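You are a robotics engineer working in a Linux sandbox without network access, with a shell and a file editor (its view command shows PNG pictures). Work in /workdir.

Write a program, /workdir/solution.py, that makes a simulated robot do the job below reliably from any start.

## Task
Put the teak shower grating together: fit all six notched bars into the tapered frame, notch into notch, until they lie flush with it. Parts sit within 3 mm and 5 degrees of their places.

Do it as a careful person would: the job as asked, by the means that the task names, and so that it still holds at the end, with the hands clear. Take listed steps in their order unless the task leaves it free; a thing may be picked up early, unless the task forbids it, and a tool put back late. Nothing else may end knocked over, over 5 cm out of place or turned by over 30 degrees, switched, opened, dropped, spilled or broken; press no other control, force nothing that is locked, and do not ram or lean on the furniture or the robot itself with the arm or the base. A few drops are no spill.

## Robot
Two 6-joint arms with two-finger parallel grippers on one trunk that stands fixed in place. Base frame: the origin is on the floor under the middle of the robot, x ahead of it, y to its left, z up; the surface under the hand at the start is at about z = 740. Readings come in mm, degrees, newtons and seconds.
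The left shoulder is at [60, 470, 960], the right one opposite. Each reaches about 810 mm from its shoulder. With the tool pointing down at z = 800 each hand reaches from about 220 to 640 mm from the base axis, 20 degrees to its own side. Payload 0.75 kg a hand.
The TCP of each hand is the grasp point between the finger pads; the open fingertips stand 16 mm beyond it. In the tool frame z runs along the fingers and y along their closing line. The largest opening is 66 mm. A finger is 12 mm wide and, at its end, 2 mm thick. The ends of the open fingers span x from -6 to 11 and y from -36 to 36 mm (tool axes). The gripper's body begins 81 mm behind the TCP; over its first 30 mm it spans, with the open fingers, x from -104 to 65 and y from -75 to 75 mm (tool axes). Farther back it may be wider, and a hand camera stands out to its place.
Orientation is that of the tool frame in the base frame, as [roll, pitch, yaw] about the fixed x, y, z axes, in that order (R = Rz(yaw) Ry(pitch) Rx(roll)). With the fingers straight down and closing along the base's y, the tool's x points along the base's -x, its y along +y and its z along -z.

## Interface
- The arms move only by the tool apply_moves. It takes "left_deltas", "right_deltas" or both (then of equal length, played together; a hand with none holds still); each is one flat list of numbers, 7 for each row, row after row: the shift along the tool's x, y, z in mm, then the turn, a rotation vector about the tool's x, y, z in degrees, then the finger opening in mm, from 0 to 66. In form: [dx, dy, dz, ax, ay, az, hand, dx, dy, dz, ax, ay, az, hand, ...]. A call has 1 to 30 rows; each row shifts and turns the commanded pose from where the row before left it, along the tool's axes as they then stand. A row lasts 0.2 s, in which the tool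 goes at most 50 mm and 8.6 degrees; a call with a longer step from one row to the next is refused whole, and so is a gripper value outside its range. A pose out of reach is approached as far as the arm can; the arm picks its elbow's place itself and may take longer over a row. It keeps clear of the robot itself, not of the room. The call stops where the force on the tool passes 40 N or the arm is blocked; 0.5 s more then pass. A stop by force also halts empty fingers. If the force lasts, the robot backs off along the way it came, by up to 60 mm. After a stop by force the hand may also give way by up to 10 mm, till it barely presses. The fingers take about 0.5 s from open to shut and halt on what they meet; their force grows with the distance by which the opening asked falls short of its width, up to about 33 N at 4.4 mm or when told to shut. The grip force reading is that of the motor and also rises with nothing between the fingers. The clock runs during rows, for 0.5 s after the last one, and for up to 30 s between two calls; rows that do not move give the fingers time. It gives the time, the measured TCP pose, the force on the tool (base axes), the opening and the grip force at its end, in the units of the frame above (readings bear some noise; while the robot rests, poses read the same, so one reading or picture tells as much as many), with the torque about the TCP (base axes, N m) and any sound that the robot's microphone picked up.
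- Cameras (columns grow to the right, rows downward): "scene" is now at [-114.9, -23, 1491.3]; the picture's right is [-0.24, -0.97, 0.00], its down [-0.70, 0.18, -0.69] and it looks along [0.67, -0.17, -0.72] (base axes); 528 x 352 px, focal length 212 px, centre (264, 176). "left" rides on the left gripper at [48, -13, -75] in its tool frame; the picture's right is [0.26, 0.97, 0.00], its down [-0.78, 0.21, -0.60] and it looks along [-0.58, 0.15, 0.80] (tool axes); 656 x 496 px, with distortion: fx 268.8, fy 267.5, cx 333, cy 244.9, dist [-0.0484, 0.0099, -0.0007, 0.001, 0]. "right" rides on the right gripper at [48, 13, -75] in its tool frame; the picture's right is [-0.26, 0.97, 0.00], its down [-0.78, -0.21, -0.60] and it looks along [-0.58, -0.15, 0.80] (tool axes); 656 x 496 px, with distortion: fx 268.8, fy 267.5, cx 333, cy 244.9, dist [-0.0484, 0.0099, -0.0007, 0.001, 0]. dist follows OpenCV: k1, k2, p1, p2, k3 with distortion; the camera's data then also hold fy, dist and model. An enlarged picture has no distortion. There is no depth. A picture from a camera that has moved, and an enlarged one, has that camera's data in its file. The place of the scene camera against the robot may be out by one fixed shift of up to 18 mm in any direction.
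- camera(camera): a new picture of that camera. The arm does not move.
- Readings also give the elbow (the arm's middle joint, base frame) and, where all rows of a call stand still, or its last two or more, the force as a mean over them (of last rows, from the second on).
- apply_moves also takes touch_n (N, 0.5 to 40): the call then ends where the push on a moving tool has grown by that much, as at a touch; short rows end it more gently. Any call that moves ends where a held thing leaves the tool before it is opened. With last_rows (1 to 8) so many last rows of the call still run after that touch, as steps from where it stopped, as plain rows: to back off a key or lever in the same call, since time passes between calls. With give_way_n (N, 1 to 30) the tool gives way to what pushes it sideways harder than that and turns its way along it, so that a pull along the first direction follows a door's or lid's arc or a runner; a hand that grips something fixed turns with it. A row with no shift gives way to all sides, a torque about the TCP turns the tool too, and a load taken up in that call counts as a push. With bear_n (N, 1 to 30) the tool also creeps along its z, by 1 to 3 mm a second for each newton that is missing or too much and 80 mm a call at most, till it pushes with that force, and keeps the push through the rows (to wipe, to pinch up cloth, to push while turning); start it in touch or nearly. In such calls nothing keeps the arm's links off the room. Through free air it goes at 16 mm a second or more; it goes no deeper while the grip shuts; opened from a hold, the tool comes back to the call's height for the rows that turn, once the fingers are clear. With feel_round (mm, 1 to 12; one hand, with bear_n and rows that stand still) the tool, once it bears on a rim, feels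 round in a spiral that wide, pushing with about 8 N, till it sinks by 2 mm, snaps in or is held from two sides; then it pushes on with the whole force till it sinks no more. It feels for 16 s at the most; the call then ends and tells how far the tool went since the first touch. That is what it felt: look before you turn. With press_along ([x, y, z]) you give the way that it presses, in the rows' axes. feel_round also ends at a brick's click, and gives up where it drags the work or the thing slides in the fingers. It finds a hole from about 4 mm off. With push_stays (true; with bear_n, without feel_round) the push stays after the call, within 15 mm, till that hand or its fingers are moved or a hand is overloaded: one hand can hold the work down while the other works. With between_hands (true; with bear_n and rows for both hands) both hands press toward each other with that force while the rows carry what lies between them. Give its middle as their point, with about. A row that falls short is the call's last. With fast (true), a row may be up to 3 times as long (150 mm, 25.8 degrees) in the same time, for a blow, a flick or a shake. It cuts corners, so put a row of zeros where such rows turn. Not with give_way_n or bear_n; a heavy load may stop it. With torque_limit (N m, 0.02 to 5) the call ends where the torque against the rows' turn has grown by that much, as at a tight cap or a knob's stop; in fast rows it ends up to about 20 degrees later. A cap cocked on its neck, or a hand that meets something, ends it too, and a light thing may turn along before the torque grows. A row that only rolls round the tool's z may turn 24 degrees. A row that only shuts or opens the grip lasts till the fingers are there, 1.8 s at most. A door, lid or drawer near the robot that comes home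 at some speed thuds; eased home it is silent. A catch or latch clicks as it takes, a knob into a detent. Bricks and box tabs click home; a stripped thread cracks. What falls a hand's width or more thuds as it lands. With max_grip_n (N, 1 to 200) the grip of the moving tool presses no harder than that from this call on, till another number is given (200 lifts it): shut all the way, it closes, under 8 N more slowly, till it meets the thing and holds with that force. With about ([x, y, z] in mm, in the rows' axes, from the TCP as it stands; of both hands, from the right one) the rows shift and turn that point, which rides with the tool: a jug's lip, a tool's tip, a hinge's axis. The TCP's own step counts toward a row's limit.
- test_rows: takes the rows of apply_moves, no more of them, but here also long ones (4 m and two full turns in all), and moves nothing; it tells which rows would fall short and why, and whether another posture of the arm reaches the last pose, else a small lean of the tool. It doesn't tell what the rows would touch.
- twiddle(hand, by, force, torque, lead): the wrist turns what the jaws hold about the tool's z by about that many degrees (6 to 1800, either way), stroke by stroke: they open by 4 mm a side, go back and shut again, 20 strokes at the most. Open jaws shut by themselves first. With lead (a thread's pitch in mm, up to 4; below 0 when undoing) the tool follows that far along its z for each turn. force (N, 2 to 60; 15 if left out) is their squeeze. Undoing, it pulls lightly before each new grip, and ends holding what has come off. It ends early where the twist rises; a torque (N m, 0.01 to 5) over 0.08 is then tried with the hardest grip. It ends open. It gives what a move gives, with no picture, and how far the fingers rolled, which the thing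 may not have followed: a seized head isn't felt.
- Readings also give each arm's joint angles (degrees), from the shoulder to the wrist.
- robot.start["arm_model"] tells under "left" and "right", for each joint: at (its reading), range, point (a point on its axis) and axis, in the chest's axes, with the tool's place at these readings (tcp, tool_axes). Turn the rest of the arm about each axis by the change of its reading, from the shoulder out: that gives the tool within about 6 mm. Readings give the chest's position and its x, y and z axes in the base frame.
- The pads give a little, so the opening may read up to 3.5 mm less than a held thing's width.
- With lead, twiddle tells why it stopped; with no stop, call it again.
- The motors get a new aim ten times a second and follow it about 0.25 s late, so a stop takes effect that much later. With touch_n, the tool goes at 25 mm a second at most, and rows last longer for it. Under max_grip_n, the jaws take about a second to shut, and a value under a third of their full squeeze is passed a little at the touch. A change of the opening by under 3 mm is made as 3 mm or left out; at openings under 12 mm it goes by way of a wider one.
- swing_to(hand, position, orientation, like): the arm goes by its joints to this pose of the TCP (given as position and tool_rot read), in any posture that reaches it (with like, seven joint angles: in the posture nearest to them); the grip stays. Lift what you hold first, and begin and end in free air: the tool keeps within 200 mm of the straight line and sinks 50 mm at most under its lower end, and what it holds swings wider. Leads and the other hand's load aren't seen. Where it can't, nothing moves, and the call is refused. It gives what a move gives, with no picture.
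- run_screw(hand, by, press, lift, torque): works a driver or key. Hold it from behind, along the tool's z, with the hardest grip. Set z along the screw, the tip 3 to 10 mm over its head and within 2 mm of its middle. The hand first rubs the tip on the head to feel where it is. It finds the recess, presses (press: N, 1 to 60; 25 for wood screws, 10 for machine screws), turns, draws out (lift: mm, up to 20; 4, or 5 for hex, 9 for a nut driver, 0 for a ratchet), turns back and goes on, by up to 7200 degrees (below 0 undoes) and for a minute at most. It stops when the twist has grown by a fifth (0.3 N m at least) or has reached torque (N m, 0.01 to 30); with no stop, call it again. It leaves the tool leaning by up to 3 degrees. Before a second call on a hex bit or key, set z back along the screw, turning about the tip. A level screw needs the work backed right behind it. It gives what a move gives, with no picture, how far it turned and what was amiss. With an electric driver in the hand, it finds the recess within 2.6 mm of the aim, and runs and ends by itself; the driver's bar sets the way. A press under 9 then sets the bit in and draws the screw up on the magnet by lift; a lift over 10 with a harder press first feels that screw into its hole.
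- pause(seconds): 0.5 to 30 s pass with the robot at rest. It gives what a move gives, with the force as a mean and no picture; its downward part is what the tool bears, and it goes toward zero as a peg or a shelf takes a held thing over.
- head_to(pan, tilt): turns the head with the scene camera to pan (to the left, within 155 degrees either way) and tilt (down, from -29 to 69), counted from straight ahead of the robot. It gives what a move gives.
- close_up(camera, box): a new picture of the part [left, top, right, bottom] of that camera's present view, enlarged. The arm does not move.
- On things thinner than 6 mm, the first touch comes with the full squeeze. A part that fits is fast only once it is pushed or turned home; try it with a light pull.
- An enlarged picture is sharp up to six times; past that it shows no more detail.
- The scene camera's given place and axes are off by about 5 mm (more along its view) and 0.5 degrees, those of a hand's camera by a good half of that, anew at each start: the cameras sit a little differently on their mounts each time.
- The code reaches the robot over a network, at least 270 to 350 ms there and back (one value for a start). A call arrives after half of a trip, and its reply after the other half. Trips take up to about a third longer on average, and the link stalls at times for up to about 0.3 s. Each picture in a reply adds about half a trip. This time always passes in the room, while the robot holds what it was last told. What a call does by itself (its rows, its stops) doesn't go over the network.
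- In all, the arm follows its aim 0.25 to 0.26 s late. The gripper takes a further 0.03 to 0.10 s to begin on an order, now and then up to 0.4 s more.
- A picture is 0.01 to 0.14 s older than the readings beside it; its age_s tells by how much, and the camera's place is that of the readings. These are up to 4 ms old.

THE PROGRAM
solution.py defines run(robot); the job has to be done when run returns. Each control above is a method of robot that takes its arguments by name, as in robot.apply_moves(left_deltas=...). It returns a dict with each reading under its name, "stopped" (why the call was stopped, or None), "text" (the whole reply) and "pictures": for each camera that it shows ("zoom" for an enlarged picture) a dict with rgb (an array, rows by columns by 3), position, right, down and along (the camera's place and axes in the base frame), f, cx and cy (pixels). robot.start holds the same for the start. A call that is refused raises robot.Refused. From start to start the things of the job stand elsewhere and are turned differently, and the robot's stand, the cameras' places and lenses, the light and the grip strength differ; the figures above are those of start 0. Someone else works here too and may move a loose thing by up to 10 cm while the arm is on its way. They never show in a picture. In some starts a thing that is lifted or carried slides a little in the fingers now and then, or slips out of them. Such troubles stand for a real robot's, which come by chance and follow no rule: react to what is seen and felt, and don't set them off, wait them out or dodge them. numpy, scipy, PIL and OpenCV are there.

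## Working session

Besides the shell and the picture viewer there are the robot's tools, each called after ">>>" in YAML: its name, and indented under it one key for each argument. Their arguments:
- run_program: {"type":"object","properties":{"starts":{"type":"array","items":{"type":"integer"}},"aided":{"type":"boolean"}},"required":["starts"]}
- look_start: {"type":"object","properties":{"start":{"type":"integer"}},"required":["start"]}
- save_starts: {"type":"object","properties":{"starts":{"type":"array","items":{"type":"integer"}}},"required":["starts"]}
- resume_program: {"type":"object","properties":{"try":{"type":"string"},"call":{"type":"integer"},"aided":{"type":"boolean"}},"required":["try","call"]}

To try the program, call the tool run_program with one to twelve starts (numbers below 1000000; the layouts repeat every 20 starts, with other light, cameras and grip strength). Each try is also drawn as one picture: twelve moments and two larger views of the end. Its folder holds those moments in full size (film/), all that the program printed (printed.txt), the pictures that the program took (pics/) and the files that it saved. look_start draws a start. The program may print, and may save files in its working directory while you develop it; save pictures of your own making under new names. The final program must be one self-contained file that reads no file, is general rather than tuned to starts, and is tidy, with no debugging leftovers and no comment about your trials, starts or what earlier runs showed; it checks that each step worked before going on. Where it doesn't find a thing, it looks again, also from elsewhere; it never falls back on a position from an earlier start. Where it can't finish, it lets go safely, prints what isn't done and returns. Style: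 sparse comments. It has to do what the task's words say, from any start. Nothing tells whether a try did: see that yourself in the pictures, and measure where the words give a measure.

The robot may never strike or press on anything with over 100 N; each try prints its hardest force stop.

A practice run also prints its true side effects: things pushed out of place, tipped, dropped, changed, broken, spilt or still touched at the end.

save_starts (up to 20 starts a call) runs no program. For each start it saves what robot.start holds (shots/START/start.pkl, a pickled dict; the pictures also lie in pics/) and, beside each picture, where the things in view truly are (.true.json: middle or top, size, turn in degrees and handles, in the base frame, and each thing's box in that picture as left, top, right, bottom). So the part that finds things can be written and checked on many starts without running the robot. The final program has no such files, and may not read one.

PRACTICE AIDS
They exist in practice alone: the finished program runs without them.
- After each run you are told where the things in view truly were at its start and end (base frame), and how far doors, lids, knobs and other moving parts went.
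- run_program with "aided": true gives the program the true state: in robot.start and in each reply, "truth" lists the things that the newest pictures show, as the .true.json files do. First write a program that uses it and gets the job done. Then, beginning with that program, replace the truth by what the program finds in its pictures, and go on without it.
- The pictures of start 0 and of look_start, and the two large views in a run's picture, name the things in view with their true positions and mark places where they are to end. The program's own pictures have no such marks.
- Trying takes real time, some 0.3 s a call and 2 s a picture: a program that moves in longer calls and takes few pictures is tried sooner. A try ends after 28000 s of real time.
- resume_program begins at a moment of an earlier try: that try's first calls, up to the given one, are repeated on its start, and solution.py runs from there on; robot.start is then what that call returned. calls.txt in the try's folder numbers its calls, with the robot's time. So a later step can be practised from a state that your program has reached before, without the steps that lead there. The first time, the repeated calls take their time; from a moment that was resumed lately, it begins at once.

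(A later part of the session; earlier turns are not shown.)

```bash
cd /workdir && ls && wc -l src/*.py && cat src/a_geometry.py src/b_vision.py
```

```text
pics
runs
shots
solution.py
src
start0
tmp
  152 src/a_geometry.py
  222 src/b_vision.py
  205 src/c_arm.py
  236 src/d_eyes.py
   34 src/dev.py
  288 src/e_job.py
   19 src/x_survey.py
 1156 total
"""Fits three bearers and three cross slats into the frame of a teak shower grating.

World axes are the frame's: x toward its narrow end, y to the left, z = 0 at its top.
A bar's x runs along it, its z is 0 at its top, and a slat's y points to its narrow side.
Units are mm, degrees and N.
"""
import itertools

import cv2
import numpy as np
from numpy.linalg import inv, norm
from scipy.spatial import cKDTree

RAD = np.pi / 180
FELT = -26.0
BOARD = np.array([166.0, 391.0])
SIDE = 22.0
PITCH = 50.0
TAPER = 0.25
SLAT_X = {'long slat': -PITCH, 'medium slat': 0.0, 'short slat': PITCH}


class Trouble(Exception):
    """A step did not work; the job goes on from a new look."""


def pose(R=np.eye(3), p=(0, 0, 0)):
    T = np.eye(4)
    T[:3, :3], T[:3, 3] = R, p
    return T


def rotation(vector):
    return cv2.Rodrigues(np.asarray(vector, float) * RAD)[0]


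def rotation_vector(R):
    w = np.array([R[2, 1] - R[1, 2], R[0, 2] - R[2, 0], R[1, 0] - R[0, 1]]) / 2
    return w / max(norm(w), 1e-12) * np.arctan2(norm(w), (np.trace(R) - 1) / 2) / RAD


def shifted(x=0.0, y=0.0, z=0.0):
    return pose(p=(x, y, z))


def turned(roll=0.0, pitch=0.0, yaw=0.0):
    return pose(rotation([0, 0, yaw]) @ rotation([0, pitch, 0]) @ rotation([roll, 0, 0]))


def from_axes(axes, position):
    U, _, V = np.linalg.svd(np.array(axes, float).T)
    return pose(U @ V, position)


def apply(T, points):
    return np.asarray(points, float) @ T[:3, :3].T + T[:3, 3]


def wrap(angle):
    return (angle + 180) % 360 - 180


def bearing(vector):
    return np.arctan2(vector[..., 1], vector[..., 0]) / RAD


class Shape:
    """A union of upright four-sided prisms, with samples along its outer edges."""

    def __init__(self, prisms, step):
        up = np.array([0, 0, 1.0])
        normals, limits, corners, samples = [], [], [], []
        for outline, low, high in prisms:
            q = np.array(outline, float)
            if cv2.contourArea(q.astype(np.float32), True) < 0:
                q = q[::-1]
            e = np.roll(q, -1, 0) - q
            n = np.c_[e[:, 1], -e[:, 0], np.zeros(4)] / norm(e, axis=1)[:, None]
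            normals.append(np.r_[n, [up, -up]])
            limits.append(np.r_[(n[:, :2] * q).sum(1), high, -low])
            top, foot = np.c_[q, [high] * 4], np.c_[q, [low] * 4]
            corners.append(np.r_[top, foot])
            for i in range(4):
                for a, b, m in ((top[i - 1], top[i], up), (foot[i - 1], foot[i], -up), (foot[i], top[i], n[i])):
                    length = norm(b - a)
                    count = max(1, int((length - 2) / step))
                    for t in 1 + (np.arange(count) + 0.5) * (length - 2) / count:
                        samples.append((a + t * (b - a) / length, (b - a) / length, n[i - 1], m))
        self.normals, self.limits, self.corners = np.array(normals), np.array(limits), np.array(corners)
        points, along, a, b = np.array(samples).transpose(1, 0, 2)
        keep = ~np.any([self.holds(points + 0.3 * d) for d in (a - b, b - a, a + b)], axis=0)
        self.points, self.along, self.outward = points[keep], along[keep], (a + b)[keep]

    def holds(self, points):
        return (self.normals @ points.T < self.limits[..., None]).all(1).any(0)

    def first_hit(self, origin, rays):
        room = (self.limits - self.normals @ origin)[..., None].astype(np.float32)
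        rate = (self.normals @ rays.T).astype(np.float32) + 1e-9
        t = room / rate
        enter, leave = np.where(rate < 0, t, -np.inf).max(1), np.where(rate > 0, t, np.inf).min(1)
        return np.where((enter < leave) & (enter > 0), enter, np.inf).min(0)


def strip(x0, x1, y0, y1, z0, z1, slope0=0.0, slope1=0.0):
    """A prism between the lines y = y0 + slope0 x and y = y1 + slope1 x."""
    return [(x0, y0 + slope0 * x0), (x1, y0 + slope0 * x1), (x1, y1 + slope1 * x1), (x0, y1 + slope1 * x0)], z0, z1


def teeth(end, gap):
    """The four stretches that three notches leave of a length from -end to end."""
    stops = [-end] + [middle + side * gap for middle in (-PITCH, 0, PITCH) for side in (-1, 1)] + [end]
    return list(zip(stops[::2], stops[1::2]))


def frame_shape():
    outer, inner, back, wide, clear, gap, floor = 116.5, 89.1, 100.9, 129.8, 102.4, 11.2, -11.4
    prisms = []
    for s in (1, -1):
        k = -s * TAPER
        prisms.append(strip(s * inner, s * outer, -wide, wide, FELT, floor, TAPER, -TAPER))
        prisms.append(strip(s * back, s * outer, -wide, wide, floor, 0, TAPER, -TAPER))
        for i, (a, b) in enumerate(teeth(wide, gap)):
            prisms.append(strip(s * inner, s * back, a, b, floor, 0, TAPER * (i == 0), -TAPER * (i == 3)))
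        prisms.append(strip(-inner, inner, s * clear, s * wide, FELT, floor, k, k))
        prisms += [strip(a, b, s * clear, s * wide, floor, 0, k, k) for a, b in teeth(inner, gap)]
        prisms += [strip(x - gap, x + gap, s * 114.3 + k * x, s * wide, floor, 0, 0, k) for x in SLAT_X.values()]
    return Shape(prisms, 3)


def board_shape():
    (x, y), top = BOARD, FELT + 8
    prisms = []
    for s in (1, -1):
        prisms.append(strip(s * x, s * (x + 9), -y - 9, y + 9, FELT, top))
        prisms.append(strip(-x, x, s * y, s * (y + 9), FELT, top))
        prisms.append(strip(s * 117, s * 132, -61, 61, FELT, top))
        prisms.append(strip(-42, 41, s * 130.5, s * 146, FELT, top, -s * TAPER, -s * TAPER))
    return Shape(prisms, 6)


def bar_shape(kind):
    w, gap, half = 10.85, 11.25, -SIDE / 2
    if kind == 'bearer':
        upper = [strip(a, b, -w, w, half - 0.3, 0) for a, b in teeth(100.3, gap)]
        return Shape(upper + [strip(-88.8, 88.8, -w, w, -SIDE, half - 0.3)], 2)
    shoulder = 102.2 - TAPER * SLAT_X[kind]
    prisms = [strip(-shoulder - 11.7, shoulder + 11.7, -w, w, half, 0)]
    for i, (a, b) in enumerate(teeth(shoulder, gap)):
        da, db = TAPER * w * (i == 0), TAPER * w * (i == 3)
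        prisms.append(([(a - da, -w), (b + db, -w), (b - db, w), (a + da, w)], -SIDE, half))
    return Shape(prisms, 2)


class Body:
    """A thing whose pose against its parent is uncertain; all bodies share one covariance."""

    def __init__(self, belief, local, spread, parent=None, shape=None):
        self.belief, self.local, self.parent, self.shape = belief, local, parent, shape
        self.index = np.arange(6) + 6 * len(belief.bodies)
        belief.bodies.append(self)
        belief.cov = np.pad(belief.cov, (0, 6))
        self.forget(spread)

    def forget(self, spread):
        self.belief.cov[self.index] = self.belief.cov[:, self.index] = 0
        self.loosen(spread)

    def loosen(self, spread):
        self.belief.cov[self.index, self.index] += np.square(spread)

    def world(self):
        return self.local if self.parent is None else self.parent.world() @ self.local

    def nudge(self, change):
        self.local = self.local @ pose(rotation(change[3:]), change[:3])

    def own_screws(self):
        T = self.world()
        turn = T[:3, :3] * RAD
        return np.block([[T[:3, :3], np.cross(T[:3, 3], turn.T).T], [np.zeros((3, 3)), turn]])

    def screws(self):
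        """How the body moves in the world for a change of each unknown."""
        S = np.zeros((6, len(self.belief.cov))) if self.parent is None else self.parent.screws()
        S[:, self.index] = self.own_screws()
        return S


def woodness(rgb):
    """1 on teak and 0 on felt, in shadow too."""
    warmth = np.log((rgb[..., 0] + 8) / (rgb[..., 2] + 8))
    grey = (warmth > -0.15) & (warmth < 0.35) & (rgb[..., 1] > 80) & (rgb[..., 1] < 240)
    base = np.median(warmth[grey]) if grey.sum() > 200 else 0.15
    return np.clip((warmth - base - 0.08) / 0.35, 0, 1).astype(np.float32)


def sample(image, uv):
    flat = uv.reshape(len(uv), -1, 2).astype(np.float32)
    values = cv2.remap(image, flat[..., 0], flat[..., 1], cv2.INTER_LINEAR, borderMode=cv2.BORDER_REPLICATE)
    return values.reshape(uv.shape[:-1] + image.shape[2:])


class View:
    """A picture without distortion, and the camera that took it."""

    def __init__(self, picture, camera):
        self.camera, self.f = camera, picture['f']
        self.centre = np.array([picture['cx'], picture['cy']]) - 0.5
        self.rgb = cv2.GaussianBlur(picture['rgb'].astype(np.float32), (0, 0), 0.7)
        self.wood = woodness(self.rgb)
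        self.size = np.array(self.wood.shape[::-1])
        self.hidden = np.zeros_like(self.wood)

    def depth(self, points):
        return apply(inv(self.camera.world()), points)[..., 2]

    def pixels(self, points):
        q = apply(inv(self.camera.world()), points)
        return q[..., :2] / np.maximum(q[..., 2:], 1e-3) * self.f + self.centre

    def cover(self, hulls, margin):
        mask = np.zeros(self.wood.shape, np.uint8)
        for points in hulls:
            if self.depth(points).min() > 5:
                cv2.fillConvexPoly(mask, cv2.convexHull(np.round(self.pixels(points)).astype(np.int32)), 1)
        return cv2.dilate(mask, np.ones((2 * margin + 1,) * 2, np.uint8)).astype(np.float32)

    def from_above(self, image, half, height, scale):
        x, y = np.meshgrid(*[np.arange(-h, h + 1e-6, scale) for h in half], indexing='ij')
        points = np.stack([x, y, np.full(x.shape, height)], -1)
        return sample(image, self.pixels(points)), points


class Sight:
    """The edge samples of one body that a view should show."""

    def __init__(self, view, body, others):
        self.view, self.body = view, body
        T, shape, eye = body.world(), body.shape, view.camera.world()[:3, 3]
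        points = apply(T, shape.points + 0.2 * shape.outward)
        uv = view.pixels(points)
        keep = np.flatnonzero((view.depth(points) > 30) & (uv > 3).all(1) & (uv < view.size - 4).all(1))
        keep = keep[view.hidden[tuple(np.round(uv[keep, ::-1]).astype(int).T)] == 0]
        rays = points[keep] - eye
        hit = np.full(len(keep), np.inf)
        for other in {body, *others}:
            back = inv(other.world())
            hit = np.minimum(hit, other.shape.first_hit(apply(back, eye), rays @ back[:3, :3].T))
        ground = eye + rays * ((FELT - eye[2]) / np.minimum(rays[:, 2:], -1e-6))
        on_felt = np.isinf(hit) & (abs(ground[:, :2]) < BOARD).all(1)
        self.keep, self.on_felt = keep[hit > 1], on_felt[hit > 1]
        self.place()

    def place(self):
        T, shape, view = self.body.world(), self.body.shape, self.view
        self.points = apply(T, shape.points[self.keep])
        self.uv = view.pixels(self.points)
        along, outward = (view.pixels(self.points + 0.2 * d[self.keep] @ T[:3, :3].T) - self.uv
                          for d in (shape.along, shape.outward))
        self.along = along / (norm(along, axis=1, keepdims=True) + 1e-9)
        across = self.along[:, ::-1] * [-1, 1]
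        self.across = across * np.where((across * outward).sum(1, keepdims=True) < 0, -1, 1)
        self.grain = np.hypot(0.3, 0.2 * view.f / view.depth(self.points))

    def jacobian(self):
        slope = np.stack([((self.view.pixels(self.points + d) - self.uv) * self.across).sum(1)
                          for d in np.eye(3) * 0.01], 1) / 0.01
        return np.c_[slope, np.cross(self.points, slope)] @ (self.body.screws() - self.view.camera.screws())

    def profile(self, image, offsets):
        line = self.uv[:, None] + offsets[:, None] * self.across[:, None]
        return sum(sample(image, line + d * self.along[:, None]) for d in (-1.2, 0, 1.2)) / 3

    def contrast(self, offsets):
        profile = self.profile(self.view.rgb, offsets)
        return norm(profile[:, 2:] - profile[:, :-2], axis=2) / 25

    def outline(self, offsets):
        return self.profile(self.view.wood, offsets - 1) - self.profile(self.view.wood, offsets + 1)

    def search(self, reach):
        """Finds each edge: far off by the change from wood to felt, close by through any contrast."""
        near = reach <= 5
        offsets = np.arange(-7, 7.1, 0.5)
        offset, weight = strongest(self.contrast(offsets), offsets[1:-1], reach)
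        weight *= near
        if not near.all():
            offsets = np.arange(-int(reach.max()) - 3, int(reach.max()) + 3.1)
            far_offset, far_weight = strongest(self.outline(offsets) * 2, offsets, reach)
            offset = np.where(near, offset, far_offset)
            weight = np.where(near, weight, far_weight * (far_weight > 0.5) * self.on_felt)
        self.found = self.uv + offset[:, None] * self.across
        self.weight = weight * (sample(self.view.hidden, self.found) == 0)
        self.reach = reach

    def matches(self):
        """For each sample, from 0 to 1, how well the picture bears it out."""
        if not len(self.keep):
            return np.zeros(0)
        offsets = np.arange(-2.5, 2.6, 0.5)
        offset, weight = strongest(self.contrast(offsets), offsets[1:-1], np.full(len(self.keep), 2.0))
        sharp = np.clip(weight * 2.5, 0, 1) * (abs(offset) < 0.6 + self.grain)
        inside, outside = self.profile(self.view.wood, np.array([-2.0, 2.0])).T
        return np.where(self.on_felt, np.clip((inside - outside) * 2.5, 0, 1), sharp)


def strongest(strength, offsets, reach):
    """Place and height of the best peak in each row, favouring those near the middle."""
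    a, b, c = strength[:, :-2], strength[:, 1:-1], strength[:, 2:]
    distance = offsets[1:-1] / reach[:, None]
    merit = b * (b >= a) * (b >= c) * np.exp(-distance ** 2 / 2) * (abs(distance) < 1.5)
    rows, best = np.arange(len(merit)), merit.argmax(1)
    a, b, c = a[rows, best], b[rows, best], c[rows, best]
    fine = np.clip((a - c) / 2 / np.minimum(a - 2 * b + c, -1e-6), -1, 1) * (offsets[1] - offsets[0])
    return offsets[best + 1] + fine, np.minimum(b, 1) * (merit[rows, best] > 0.12)


class Belief:
    """The poses of all bodies, kept true by fitting their edges to pictures."""

    def __init__(self):
        self.bodies, self.cov = [], np.zeros((0, 0))

    def save(self):
        return [dict(vars(body)) for body in self.bodies], self.cov.copy()

    def restore(self, saved):
        for body, state in zip(self.bodies, saved[0]):
            vars(body).update(state)
        self.cov = saved[1].copy()

    def nudge(self, change):
        for body in self.bodies:
            body.nudge(change[body.index])

    def fit(self, look, first=None):
        """Fits the sights that look() gives and returns them; first is a change to start from."""
        total = np.zeros(len(self.cov)) if first is None else first.copy()
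        self.nudge(total)
        information = prior = inv(self.cov)
        sights, moved = [], np.inf
        for limit in (60, 40, 26, 16, 10, 6.5, 4.5, 3, 2):
            if moved > 3:
                sights, moved = [s for s in look() if len(s.keep)], 0
                for s in sights:
                    J = s.jacobian()
                    s.doubt = 3 * np.sqrt((J @ self.cov * J).sum(1))
            if limit > 6.5 and all(s.doubt.max() < limit * 0.65 for s in sights):
                continue
            for s in sights:
                s.search(np.maximum(np.minimum(s.doubt, limit), 2.5 * s.grain + 1))
            before, slopes = [s.uv for s in sights], [s.jacobian() for s in sights]
            for _ in range(4):
                information, pull = prior.copy(), -prior @ total
                for s, J in zip(sights, slopes):
                    miss = ((s.found - s.uv) * s.across).sum(1)
                    scale = np.maximum(s.reach / 3, s.grain)
                    weight = s.weight / (1 + (miss / scale) ** 2) ** 2 / scale ** 2 / 6
                    information += J.T @ (J * weight[:, None])
                    pull += J.T @ (weight * miss)
                change = np.linalg.solve(information, pull)
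                total += change
                self.nudge(change)
                for s in sights:
                    s.place()
            moved += max((abs(s.uv - uv).max() for s, uv in zip(sights, before)), default=0)
        self.cov = inv((information + information.T) / 2)
        return look()


def agreement(sights):
    matches = np.concatenate([s.matches() for s in sights] + [np.zeros(0)])
    return matches.sum() / (len(matches) + 5)
```

```bash
cd /workdir && cat src/c_arm.py
```

```text
DOWN = pose(np.diag([-1.0, 1, -1]))
JOINTS = [0, 1, 3, 4, 5, 6]
STIFFNESS = np.array([4900.0, 4900, 3500, 1700, 1700, 1700])
# Finger corners in tool axes, y counted outward from the pad.
BLADE = np.array([(9.3, 0, 14.4), (-0.8, 0, 14.4), (-16.5, 4.3, -30), (9.3, 2.3, 14.4), (15.2, 15.1, -15),
                  (-30, 7, -68), (-30, 32, -68), (20, 27, -40), (20, 4, -50)])
KNUCKLE = np.array([(x, y, z) for x, z in ((20, -34), (28, -40), (31, -48), (15, -66)) for y in (5, 28)])
CUBE = np.array(list(itertools.product((-1, 1), repeat=3)))


class FingerSight(Sight):
    """The dark outline of a hand's own fingers, which tells how its camera is mounted."""

    def __init__(self, view, arm):
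        self.view, self.body = view, arm
        self.keep = np.arange(len(arm.shape.points))
        self.on_felt = self.keep >= 0
        self.place()

    def outline(self, offsets):
        inside, outside = (self.profile(self.view.rgb, offsets + d).max(2) + 10 for d in (-1.5, 1.5))
        return np.log(outside / inside) / 2


class FingerEdges:
    def __init__(self, fingers):
        t = np.linspace(0.1, 0.9, 24)[:, None]
        lines = [(f[a], f[b], out) for f in fingers[:2] for a, b, out in ((1, 2, f[2] - f[4]), (3, 4, f[4] - f[2]))]
        self.points = np.concatenate([a + t * (b - a) for a, b, _ in lines])
        self.along = np.repeat([(b - a) / norm(b - a) for a, b, _ in lines], len(t), 0)
        self.outward = np.repeat([out / norm(out) for _, _, out in lines], len(t), 0)


class Arm(Body):
    """One arm; its unknowns are the errors of its joint readings."""

    def __init__(self, belief, robot, name, base):
        start = robot.start
        model, chest = start['arm_model'][name], np.array(start['chest position'])
        self.robot, self.name = robot, name
        self.zero = self.q = self.looked_at = np.array(model['at'])[JOINTS]
        self.pivots = np.array(model['point'])[JOINTS] + chest
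        self.axes = np.array(model['axis'])[JOINTS]
        self.axes /= norm(self.axes, axis=1, keepdims=True)
        self.tool = from_axes(model['tool_axes'], model['tcp'] + chest)
        self.errors = np.zeros(6)
        super().__init__(belief, self.tool, [0.8, 0.8, 1.0, 2.2, 2.2, 2.0], base)
        self.read(start)
        self.command, self.opening = self.q, 66.0
        self.lag = np.array([[-0.18, -0.4, -0.45, -0.1, -0.2, -0.2], [0.22, 1.6, 0.4, 0.12, 0.3, 0.3]])
        self.mount = inv(self.kinematics(self.q)[0]) @ camera_pose(start['pictures'][name])
        self.camera = Body(belief, self.mount, [3, 3, 3, 0.35, 0.35, 0.35], self)
        self.held, self.finger_fits, self.push = None, 0, np.zeros(3)

    def kinematics(self, q):
        """The tool's pose in base axes, and each joint's axis and pivot."""
        T, axes, pivots = np.eye(4), [], []
        for axis, pivot, angle in zip(self.axes, self.pivots, q - self.zero):
            axes.append(T[:3, :3] @ axis)
            pivots.append(T[:3, :3] @ pivot + T[:3, 3])
            R = rotation(axis * angle)
            T = T @ pose(R, pivot - R @ pivot)
        return T @ self.tool, np.array(axes), np.array(pivots)

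    def joints_for(self, goal, q):
        for _ in range(40):
            T, axes, pivots = self.kinematics(q)
            miss = np.r_[goal[:3, 3] - T[:3, 3], rotation_vector(goal[:3, :3] @ T[:3, :3].T)]
            if abs(miss).max() < 1e-3:
                break
            J = np.c_[np.cross(axes, T[:3, 3] - pivots) * RAD, axes].T
            step = np.linalg.solve(J.T @ J + 0.01 * np.eye(6), J.T @ miss)
            q = q + step * min(1, 10 / abs(step).max())
        return q

    def nudge(self, change):
        self.errors = self.errors + change
        self.local = self.kinematics(self.q + self.errors)[0]

    def own_screws(self):
        _, axes, pivots = self.kinematics(self.q + self.errors)
        base = self.parent.world()
        axes = axes @ base[:3, :3].T * RAD
        return np.c_[np.cross(apply(base, pivots), axes), axes].T

    def locate(self, tool):
        self.q = self.joints_for(tool, self.q)
        self.nudge(0)

    def read(self, reply):
        self.q = np.array(reply[self.name + '_joint angles'])[JOINTS]
        self.locate(shifted(*reply[self.name + '_position']) @ turned(*reply[self.name + '_tool_rot']))
        self.gap, self.force = reply[self.name + '_finger_gap'], np.array(reply[self.name + '_ft_force'])

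    def fingers(self):
        return [(part + [0, self.gap / 2, 0]) * [1, side, 1] for part in (BLADE, KNUCKLE) for side in (1, -1)]

    def hulls(self):
        """Point sets whose hulls cover the arm in the scene camera's picture."""
        hand = self.fingers() + [CUBE * [85, 75, 40] + [-20, 0, -121], CUBE * 28 + self.mount[:3, 3] + [5, 0, -15]]
        pivots = apply(self.parent.world(), self.kinematics(self.q + self.errors)[2])
        links = [np.r_[pivots[i] + CUBE * 40, pivots[j] + CUBE * 40] for i, j in ((1, 2), (2, 4), (4, 5))]
        return [apply(self.world(), points) for points in hand] + links

    def posture(self, T):
        """How far the wrist is from the shoulder, its bearing, and how far the hand is turned from that."""
        wrist = T[..., :3, 3] - 200 * T[..., :3, 2] - apply(self.parent.world(), self.pivots[1])
        azimuth = bearing(wrist)
        return norm(wrist, axis=-1), azimuth, wrap(bearing(-T[..., :3, 0]) - azimuth)

    def strain(self, T):
        """A cost of the tool pose; infinite where the arm should not go."""
        distance, _, twist = self.posture(T)
        cost = (np.maximum(distance - 540, 0) / 25) ** 2 + (twist / 140) ** 4
        return np.where((distance < 586) & (distance > 230) & (abs(twist) < 160), cost, np.inf)

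    def path(self, start, goal, pace):
        (_, a0, t0), (_, a1, t1) = self.posture(start), self.posture(goal)
        swing = t1 - t0 + wrap(a1 - a0)
        tilt = rotation_vector(rotation([0, 0, -swing]) @ goal[:3, :3] @ start[:3, :3].T)
        shift = goal[:3, 3] - start[:3, 3]
        count = int(max(norm(shift) / pace, (abs(swing) + norm(tilt)) / min(7, pace / 2))) + 1
        return [pose(rotation([0, 0, swing * t]) @ rotation(tilt * t) @ start[:3, :3], start[:3, 3] + shift * t)
                for t in np.arange(1, count + 1) / count]

    def play(self, commands, **options):
        """Sends joint commands as rows; tells whether all of them ran."""
        rows, T = [], self.kinematics(self.command)[0]
        for command in commands:
            goal = self.kinematics(command)[0]
            step = inv(T) @ goal
            turn = rotation_vector(step[:3, :3])
            count = int(max(norm(step[:3, 3]) / 49, norm(turn) / 8.4)) + 1
            rows += [[*rotation(turn * -i / count) @ step[:3, 3] / count, *turn / count, self.opening]
                     for i in range(count)]
            T = goal
        for i in range(0, len(rows), 30):
            reply = self.robot.apply_moves(**{self.name + '_deltas': np.ravel(rows[i:i + 30]).tolist()}, **options)
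            self.read(reply)
            if reply['stopped']:
                self.command = self.q
                return False
        self.command = commands[-1]
        return True

    def plan(self, start, q, lag, goals, pace):
        """Joint angles along the way, and how far each joint will trail its command there."""
        steps, to_base = [], inv(self.parent.world())
        for goal in goals:
            if self.posture(goal)[0] > 600:
                raise Trouble('a place is out of reach')
            for T in self.path(start, goal, pace):
                new = self.joints_for(to_base @ T, q + self.errors) - self.errors
                lag = np.clip(lag - (new - q) * (self.lag[1] - self.lag[0]) / 0.07, *self.lag)
                steps.append((new, lag))
                q = new
            start = goal
        self.aim = start, q, lag
        return steps

    def move(self, *goals, pace=35):
        """Moves through free air, then slackens the joints so that they don't creep."""
        before = self.q
        steps = self.plan(self.world(), self.q, np.clip(self.q - self.command, *self.lag), goals, pace)
        commands = [q - lag for q, lag in steps]
        q, lag = steps[-1]
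        self.push = np.zeros(3)
        if not self.play(commands + [commands[-1], q - self.lag.mean(0)]):
            raise Trouble('the %s arm was stopped' % self.name)
        trailed = self.q - commands[-1]
        for edge in self.lag:
            learn = (lag == edge) & (abs(q - before) > 0.1)
            edge += learn * np.clip(trailed - edge, -0.5, 0.5) * 0.5
        self.lag[1] = np.maximum(self.lag[1], self.lag[0] + 0.05)
        self.aim = self.world(), self.q, self.lag.mean(0)

    def press(self, goals, force, pace=2.0, rows=2):
        """Goes on from the last aim in touch, leaning on the work with this force."""
        steps = self.plan(*self.aim, goals, pace)
        steps += steps[-1:] * rows
        S = self.own_screws() / RAD
        give = (S[:3] + np.cross(S[3:].T, self.world()[:3, 3]).T).T / STIFFNESS[:, None]
        pushes = [self.push + (force - self.push) * min(1, (i + 1) / 2) for i in range(len(steps))]
        self.push = np.array(force, float)
        if not self.play([q - lag + give @ push for (q, lag), push in zip(steps, pushes)]):
            raise Trouble('the %s arm was stopped' % self.name)

    def miss(self, goal):
        step = inv(goal) @ self.world()
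        return max(norm(step[:3, 3]), 4 * norm(rotation_vector(step[:3, :3])))

    def settle(self, goal, within=1.5, tries=3):
        for _ in range(tries):
            if self.miss(goal) > within:
                self.move(goal, pace=12)

    def set_opening(self, opening, rows=3):
        self.opening = float(opening)
        self.play([self.command] * rows)


def camera_pose(picture):
    return from_axes([picture['right'], picture['down'], picture['along']], picture['position'])
```

```bash
cd /workdir && cat src/d_eyes.py
```

```text
LYING = shifted(z=FELT + SIDE)
RESTING = np.array([1, 1, 0.2, 0.15, 0.05, 0.5])


class Bar(Body):
    def __init__(self, belief, kind):
        super().__init__(belief, LYING, RESTING, shape=bar_shape(kind))
        self.kind, self.found = kind, False
        self.length = 2 * self.shape.corners[..., 0].max()
        self.mitre = 0.0

    def slots(self):
        if self.kind == 'bearer':
            return [shifted(y=y) @ turned(yaw=yaw) for y in (0, PITCH, -PITCH) for yaw in (0, 180)]
        return [shifted(x=SLAT_X[self.kind]) @ turned(yaw=-90)]

    def distance_to(self, T):
        ends = [(-100, 0, 0), (100, 0, 0), (0, SIDE, 0)]
        return norm(apply(self.world(), ends) - apply(T, ends), axis=1).max()

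    def seated(self):
        return self.found and self.parent is None and min(map(self.distance_to, self.slots())) < 2

    def attach(self, parent, spread):
        self.local = self.world() if parent is None else inv(parent.world()) @ self.world()
        self.parent = parent
        self.forget(spread)


class Eyes:
    """Takes the pictures and keeps the belief about frame, bars, cameras and arms."""

    def __init__(self, robot):
        self.robot, self.belief = robot, Belief()
        self.frame = Body(self.belief, np.eye(4), [0.01] * 3 + [0.001] * 3, shape=frame_shape())
        self.board = Body(self.belief, np.eye(4), [0.01] * 6, shape=board_shape())
        self.base = Body(self.belief, shifted(-500, 0, -778), [15, 15, 8, 0.1, 0.1, 2])
        self.head = Body(self.belief, camera_pose(robot.start['pictures']['scene']), HEAD_SPREAD, self.base)
        self.left, self.right = (Arm(self.belief, robot, name, self.base) for name in ('left', 'right'))
        self.bars = [Bar(self.belief, kind) for kind in ['bearer'] * 3 + list(SLAT_X)]
        self.random = np.random.default_rng(0)

    def things(self):
        return [self.frame] + [bar for bar in self.bars if bar.found]

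    def sights(self, views, bodies=None):
        things = self.things()
        return [Sight(view, body, things + [self.board]) for view in views for body in bodies or things]

    def size(self, camera):
        return np.array(self.robot.start['pictures'][camera]['rgb'].shape[1::-1])

    def scene_view(self, points):
        whole = View(self.whole, self.head)
        uv = whole.pixels(points)
        size = whole.size * np.clip((np.ptp(uv, axis=0) / whole.size).max(), 1 / 6, 1)
        low = np.clip((uv.min(0) + uv.max(0) - size) / 2, 0, whole.size - size)
        box = np.r_[low, low + size].round().astype(int).tolist()
        view = View(self.robot.close_up(camera='scene', box=box)['pictures']['zoom'], self.head)
        view.hidden = view.cover(self.left.hulls() + self.right.hulls(), 2)
        self.head.loosen([0.1] * 3 + [0.01] * 3)
        return view

    def frame_view(self):
        return self.scene_view(CUBE * [120, 150, 22])

    def board_view(self):
        return self.scene_view(CUBE * np.r_[BOARD + 15, 15] + [0, 0, FELT + 15])

    def hand_view(self, arm):
        width, height = self.size(arm.name).tolist()
        picture = self.robot.close_up(camera=arm.name, box=[0, 0, width, height])['pictures']['zoom']
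        arm.locate(camera_pose(picture) @ inv(arm.mount))
        arm.loosen(0.06 + 0.003 * norm(arm.q - arm.looked_at))
        arm.looked_at = arm.q
        view = View(picture, arm.camera)
        if arm.held is None and arm.finger_fits < 3:
            arm.shape = FingerEdges(arm.fingers())
            self.belief.fit(lambda: [FingerSight(view, arm)])
            arm.finger_fits += 1
        view.hidden = view.cover([apply(arm.world(), part) for part in arm.fingers()], 3)
        return view

    def fit(self, views, vital, enough=0.7, tries=1):
        """Fits everything to the views; tells whether the vital bodies were seen well enough."""
        saved, best = self.belief.save(), (-1, None, None)
        for attempt in range(tries):
            first = np.linalg.cholesky(self.belief.cov) @ self.random.normal(size=len(self.belief.cov))
            sights = self.belief.fit(lambda: self.sights(views), first if attempt else None)
            score = min(agreement([s for s in sights if s.body in group]) for group in vital)
            best = max(best, (score, self.belief.save(), sights), key=lambda entry: entry[0])
            self.belief.restore(saved)
            if score > enough + 0.08:
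                break
        score, state, self.seen = best
        if score > enough:
            self.belief.restore(state)
            self.weigh_mitres(views)
        return score > enough

    def agreement(self, body):
        return agreement([s for s in self.seen if s.body is body])

    def weigh_mitres(self, views):
        """Gathers evidence on which side of each slat is the narrow one, and turns its model to suit."""
        for bar in self.bars:
            if bar.kind == 'bearer' or not bar.found or self.agreement(bar) < 0.7:
                continue
            points = bar.shape.points
            shoulder = (abs(points[:, 0]) > bar.length / 2 - 16) & (points[:, 2] < -SIDE / 2 - 0.5) & \
                       (abs(bar.shape.along[:, 0]) < 0.9)
            misses = []
            for _ in range(2):
                misses.append([np.sum((0.6 - s.matches()) * shoulder[s.keep]) for s in self.sights(views, [bar])])
                bar.local = bar.local @ turned(yaw=180)
            bar.mitre += np.sum(misses[1]) - np.sum(misses[0])
            if bar.mitre < 0:
                self.reverse(bar)

    def reverse(self, bar):
        bar.local, bar.mitre = bar.local @ turned(yaw=180), abs(bar.mitre)
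        signs = bar.index[[0, 1, 3, 4]]
        self.belief.cov[signs] *= -1
        self.belief.cov[:, signs] *= -1

    def find_frame(self):
        """Matches the frame's outline to the scene, turning the head if need be."""
        pan, tilt = self.robot.start['head pan, tilt']
        for turn in (0, 20, -20, 0):
            if hasattr(self, 'whole'):
                self.robot.head_to(pan=pan + turn, tilt=tilt + 4)
            self.whole = self.robot.camera(camera='scene')['pictures']['scene']
            self.base.local, self.head.local = shifted(-500, 0, -778), camera_pose(self.whole)
            self.base.forget([15, 15, 8, 0.1, 0.1, 2])
            self.head.forget(HEAD_SPREAD)
            view = View(self.whole, self.head)
            wood, points = view.from_above(view.wood, (400, 700), FELT / 2, 4)
            _, (i, j), yaw = max(best_place(cv2.filter2D(wood, -1, frame_pattern(yaw)), yaw)
                                 for yaw in range(0, 360, 4))
            self.base.local = inv(shifted(*points[i, j, :2]) @ turned(yaw=yaw)) @ self.base.local
            if self.fit([self.frame_view()], [[self.frame]], tries=4):
                return
        raise Trouble('the frame was not found')

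    def survey(self):
        """Checks that each bar is where it was, and searches for those that are not."""
        view = self.board_view()
        for bar in self.bars:
            bar.loosen(RESTING * (0.2 if bar.seated() else 1))
        if not self.fit([view], [[self.frame]], 0.55):
            raise Trouble('the frame is not in view')
        for sight in self.seen[1:]:
            if len(sight.keep) > 60 and agreement([sight]) < 0.68:
                sight.body.found = False
        if not all(bar.found for bar in self.bars):
            self.search(view)
            self.fit([view], [[self.frame]], 0.55)

    def search(self, view):
        lost = [bar for bar in self.bars if not bar.found]
        known = [apply(thing.world(), corners) for thing in self.things() for corners in thing.shape.corners]
        glow = (view.rgb[..., 0] - view.rgb[..., 2]) * view.wood * (1 - view.cover(known, 0))
        glow, points = view.from_above(glow, BOARD + 40, LYING[2, 3], 2)
        trials = []
        for T in ridges(glow, points, len(lost) + 3):
            for bar in {bar.kind: bar for bar in lost}.values():
                trials.append((*self.try_place(view, bar, centred(glow, points, T, bar.length)), bar.kind))
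        for _, score, T, kind in sorted(trials, key=lambda trial: -trial[0]):
            free = [bar for bar in lost if bar.kind == kind and not bar.found]
            taken = any(norm(apply(inv(bar.local), T[:3, 3]) / [100, 12, 15]) < 1 for bar in lost if bar.found)
            if score > 0.62 and free and not taken:
                free[0].local, free[0].found, free[0].mitre = T, True, 0.0
                free[0].forget(RESTING)

    def try_place(self, view, bar, T):
        saved = self.belief.save()
        bar.local = T
        bar.forget([5, 2.5, 0.2, 0.1, 0.05, 1.5])
        sight, = self.belief.fit(lambda: self.sights([view], [bar]))
        matches, lengthwise = sight.matches(), abs(bar.shape.along[sight.keep, 0]) > 0.9
        score = sum(matches[part].sum() / (part.sum() + 2) for part in (lengthwise, ~lengthwise)) / 2
        T = bar.local
        self.belief.restore(saved)
        return np.sum((matches - 0.6) * np.where(lengthwise, 0.3, 1)), score, T


HEAD_SPREAD = [8, 8, 8, 0.4, 0.4, 0.4]


def grid(half, scale, yaw):
    x, y = np.mgrid[-half:half + 1, -half:half + 1] * scale
    c, s = np.cos(yaw * RAD), np.sin(yaw * RAD)
    return c * x + s * y, c * y - s * x


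def even(mask):
    return (mask / mask.sum()).astype(np.float32)


def best_place(score, yaw):
    return score.max(), np.unravel_index(score.argmax(), score.shape), yaw


def frame_pattern(yaw):
    x, y = grid(56, 4, yaw)
    out = np.maximum(abs(x) - 103, abs(y) - 116 + TAPER * x)
    return even(abs(out) < 13) - even((out < -20) & (out > -45)) / 2 - even((out > 22) & (out < 42)) / 2


def ridges(glow, points, count):
    """Poses of the brightest bar-wide stripes in a picture from above."""
    yaws, scores = range(0, 180, 3), []
    for yaw in yaws:
        u, v = grid(52, 2, yaw)
        core, left, right = (even((abs(u) < 95) & (abs(v - at) < wide)) for at, wide in ((0, 10), (15, 3), (-15, 3)))
        scores.append(np.minimum(*(cv2.filter2D(glow, -1, core - flank) for flank in (left, right))))
    scores = np.array(scores)
    score, poses = scores.max(0) * (abs(points[..., :2]) < BOARD).all(2), []
    while len(poses) < count and score.max() > 4:
        _, (i, j), _ = best_place(score, 0)
        poses.append(shifted(*points[i, j]) @ turned(yaw=yaws[scores[:, i, j].argmax()]))
        u, v, _ = np.moveaxis(apply(inv(poses[-1]), points), -1, 0)
        score[(abs(u) < 150) & (abs(v) < 20)] = 0
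    return poses


def centred(glow, points, T, length):
    """Slides the pose along its stripe till a bar of this length covers the stripe best."""
    u, v, _ = np.moveaxis(apply(inv(T), points), -1, 0)
    u, glow = u[abs(v) < 8], glow[abs(v) < 8]
    slides = np.arange(-50, 51, 2)
    beyond = abs(u - slides[:, None]) - length / 2
    step = (glow * (abs(beyond) < 24) * -np.sign(beyond)).sum(1)
    return T @ shifted(x=slides[step.argmax()])
```

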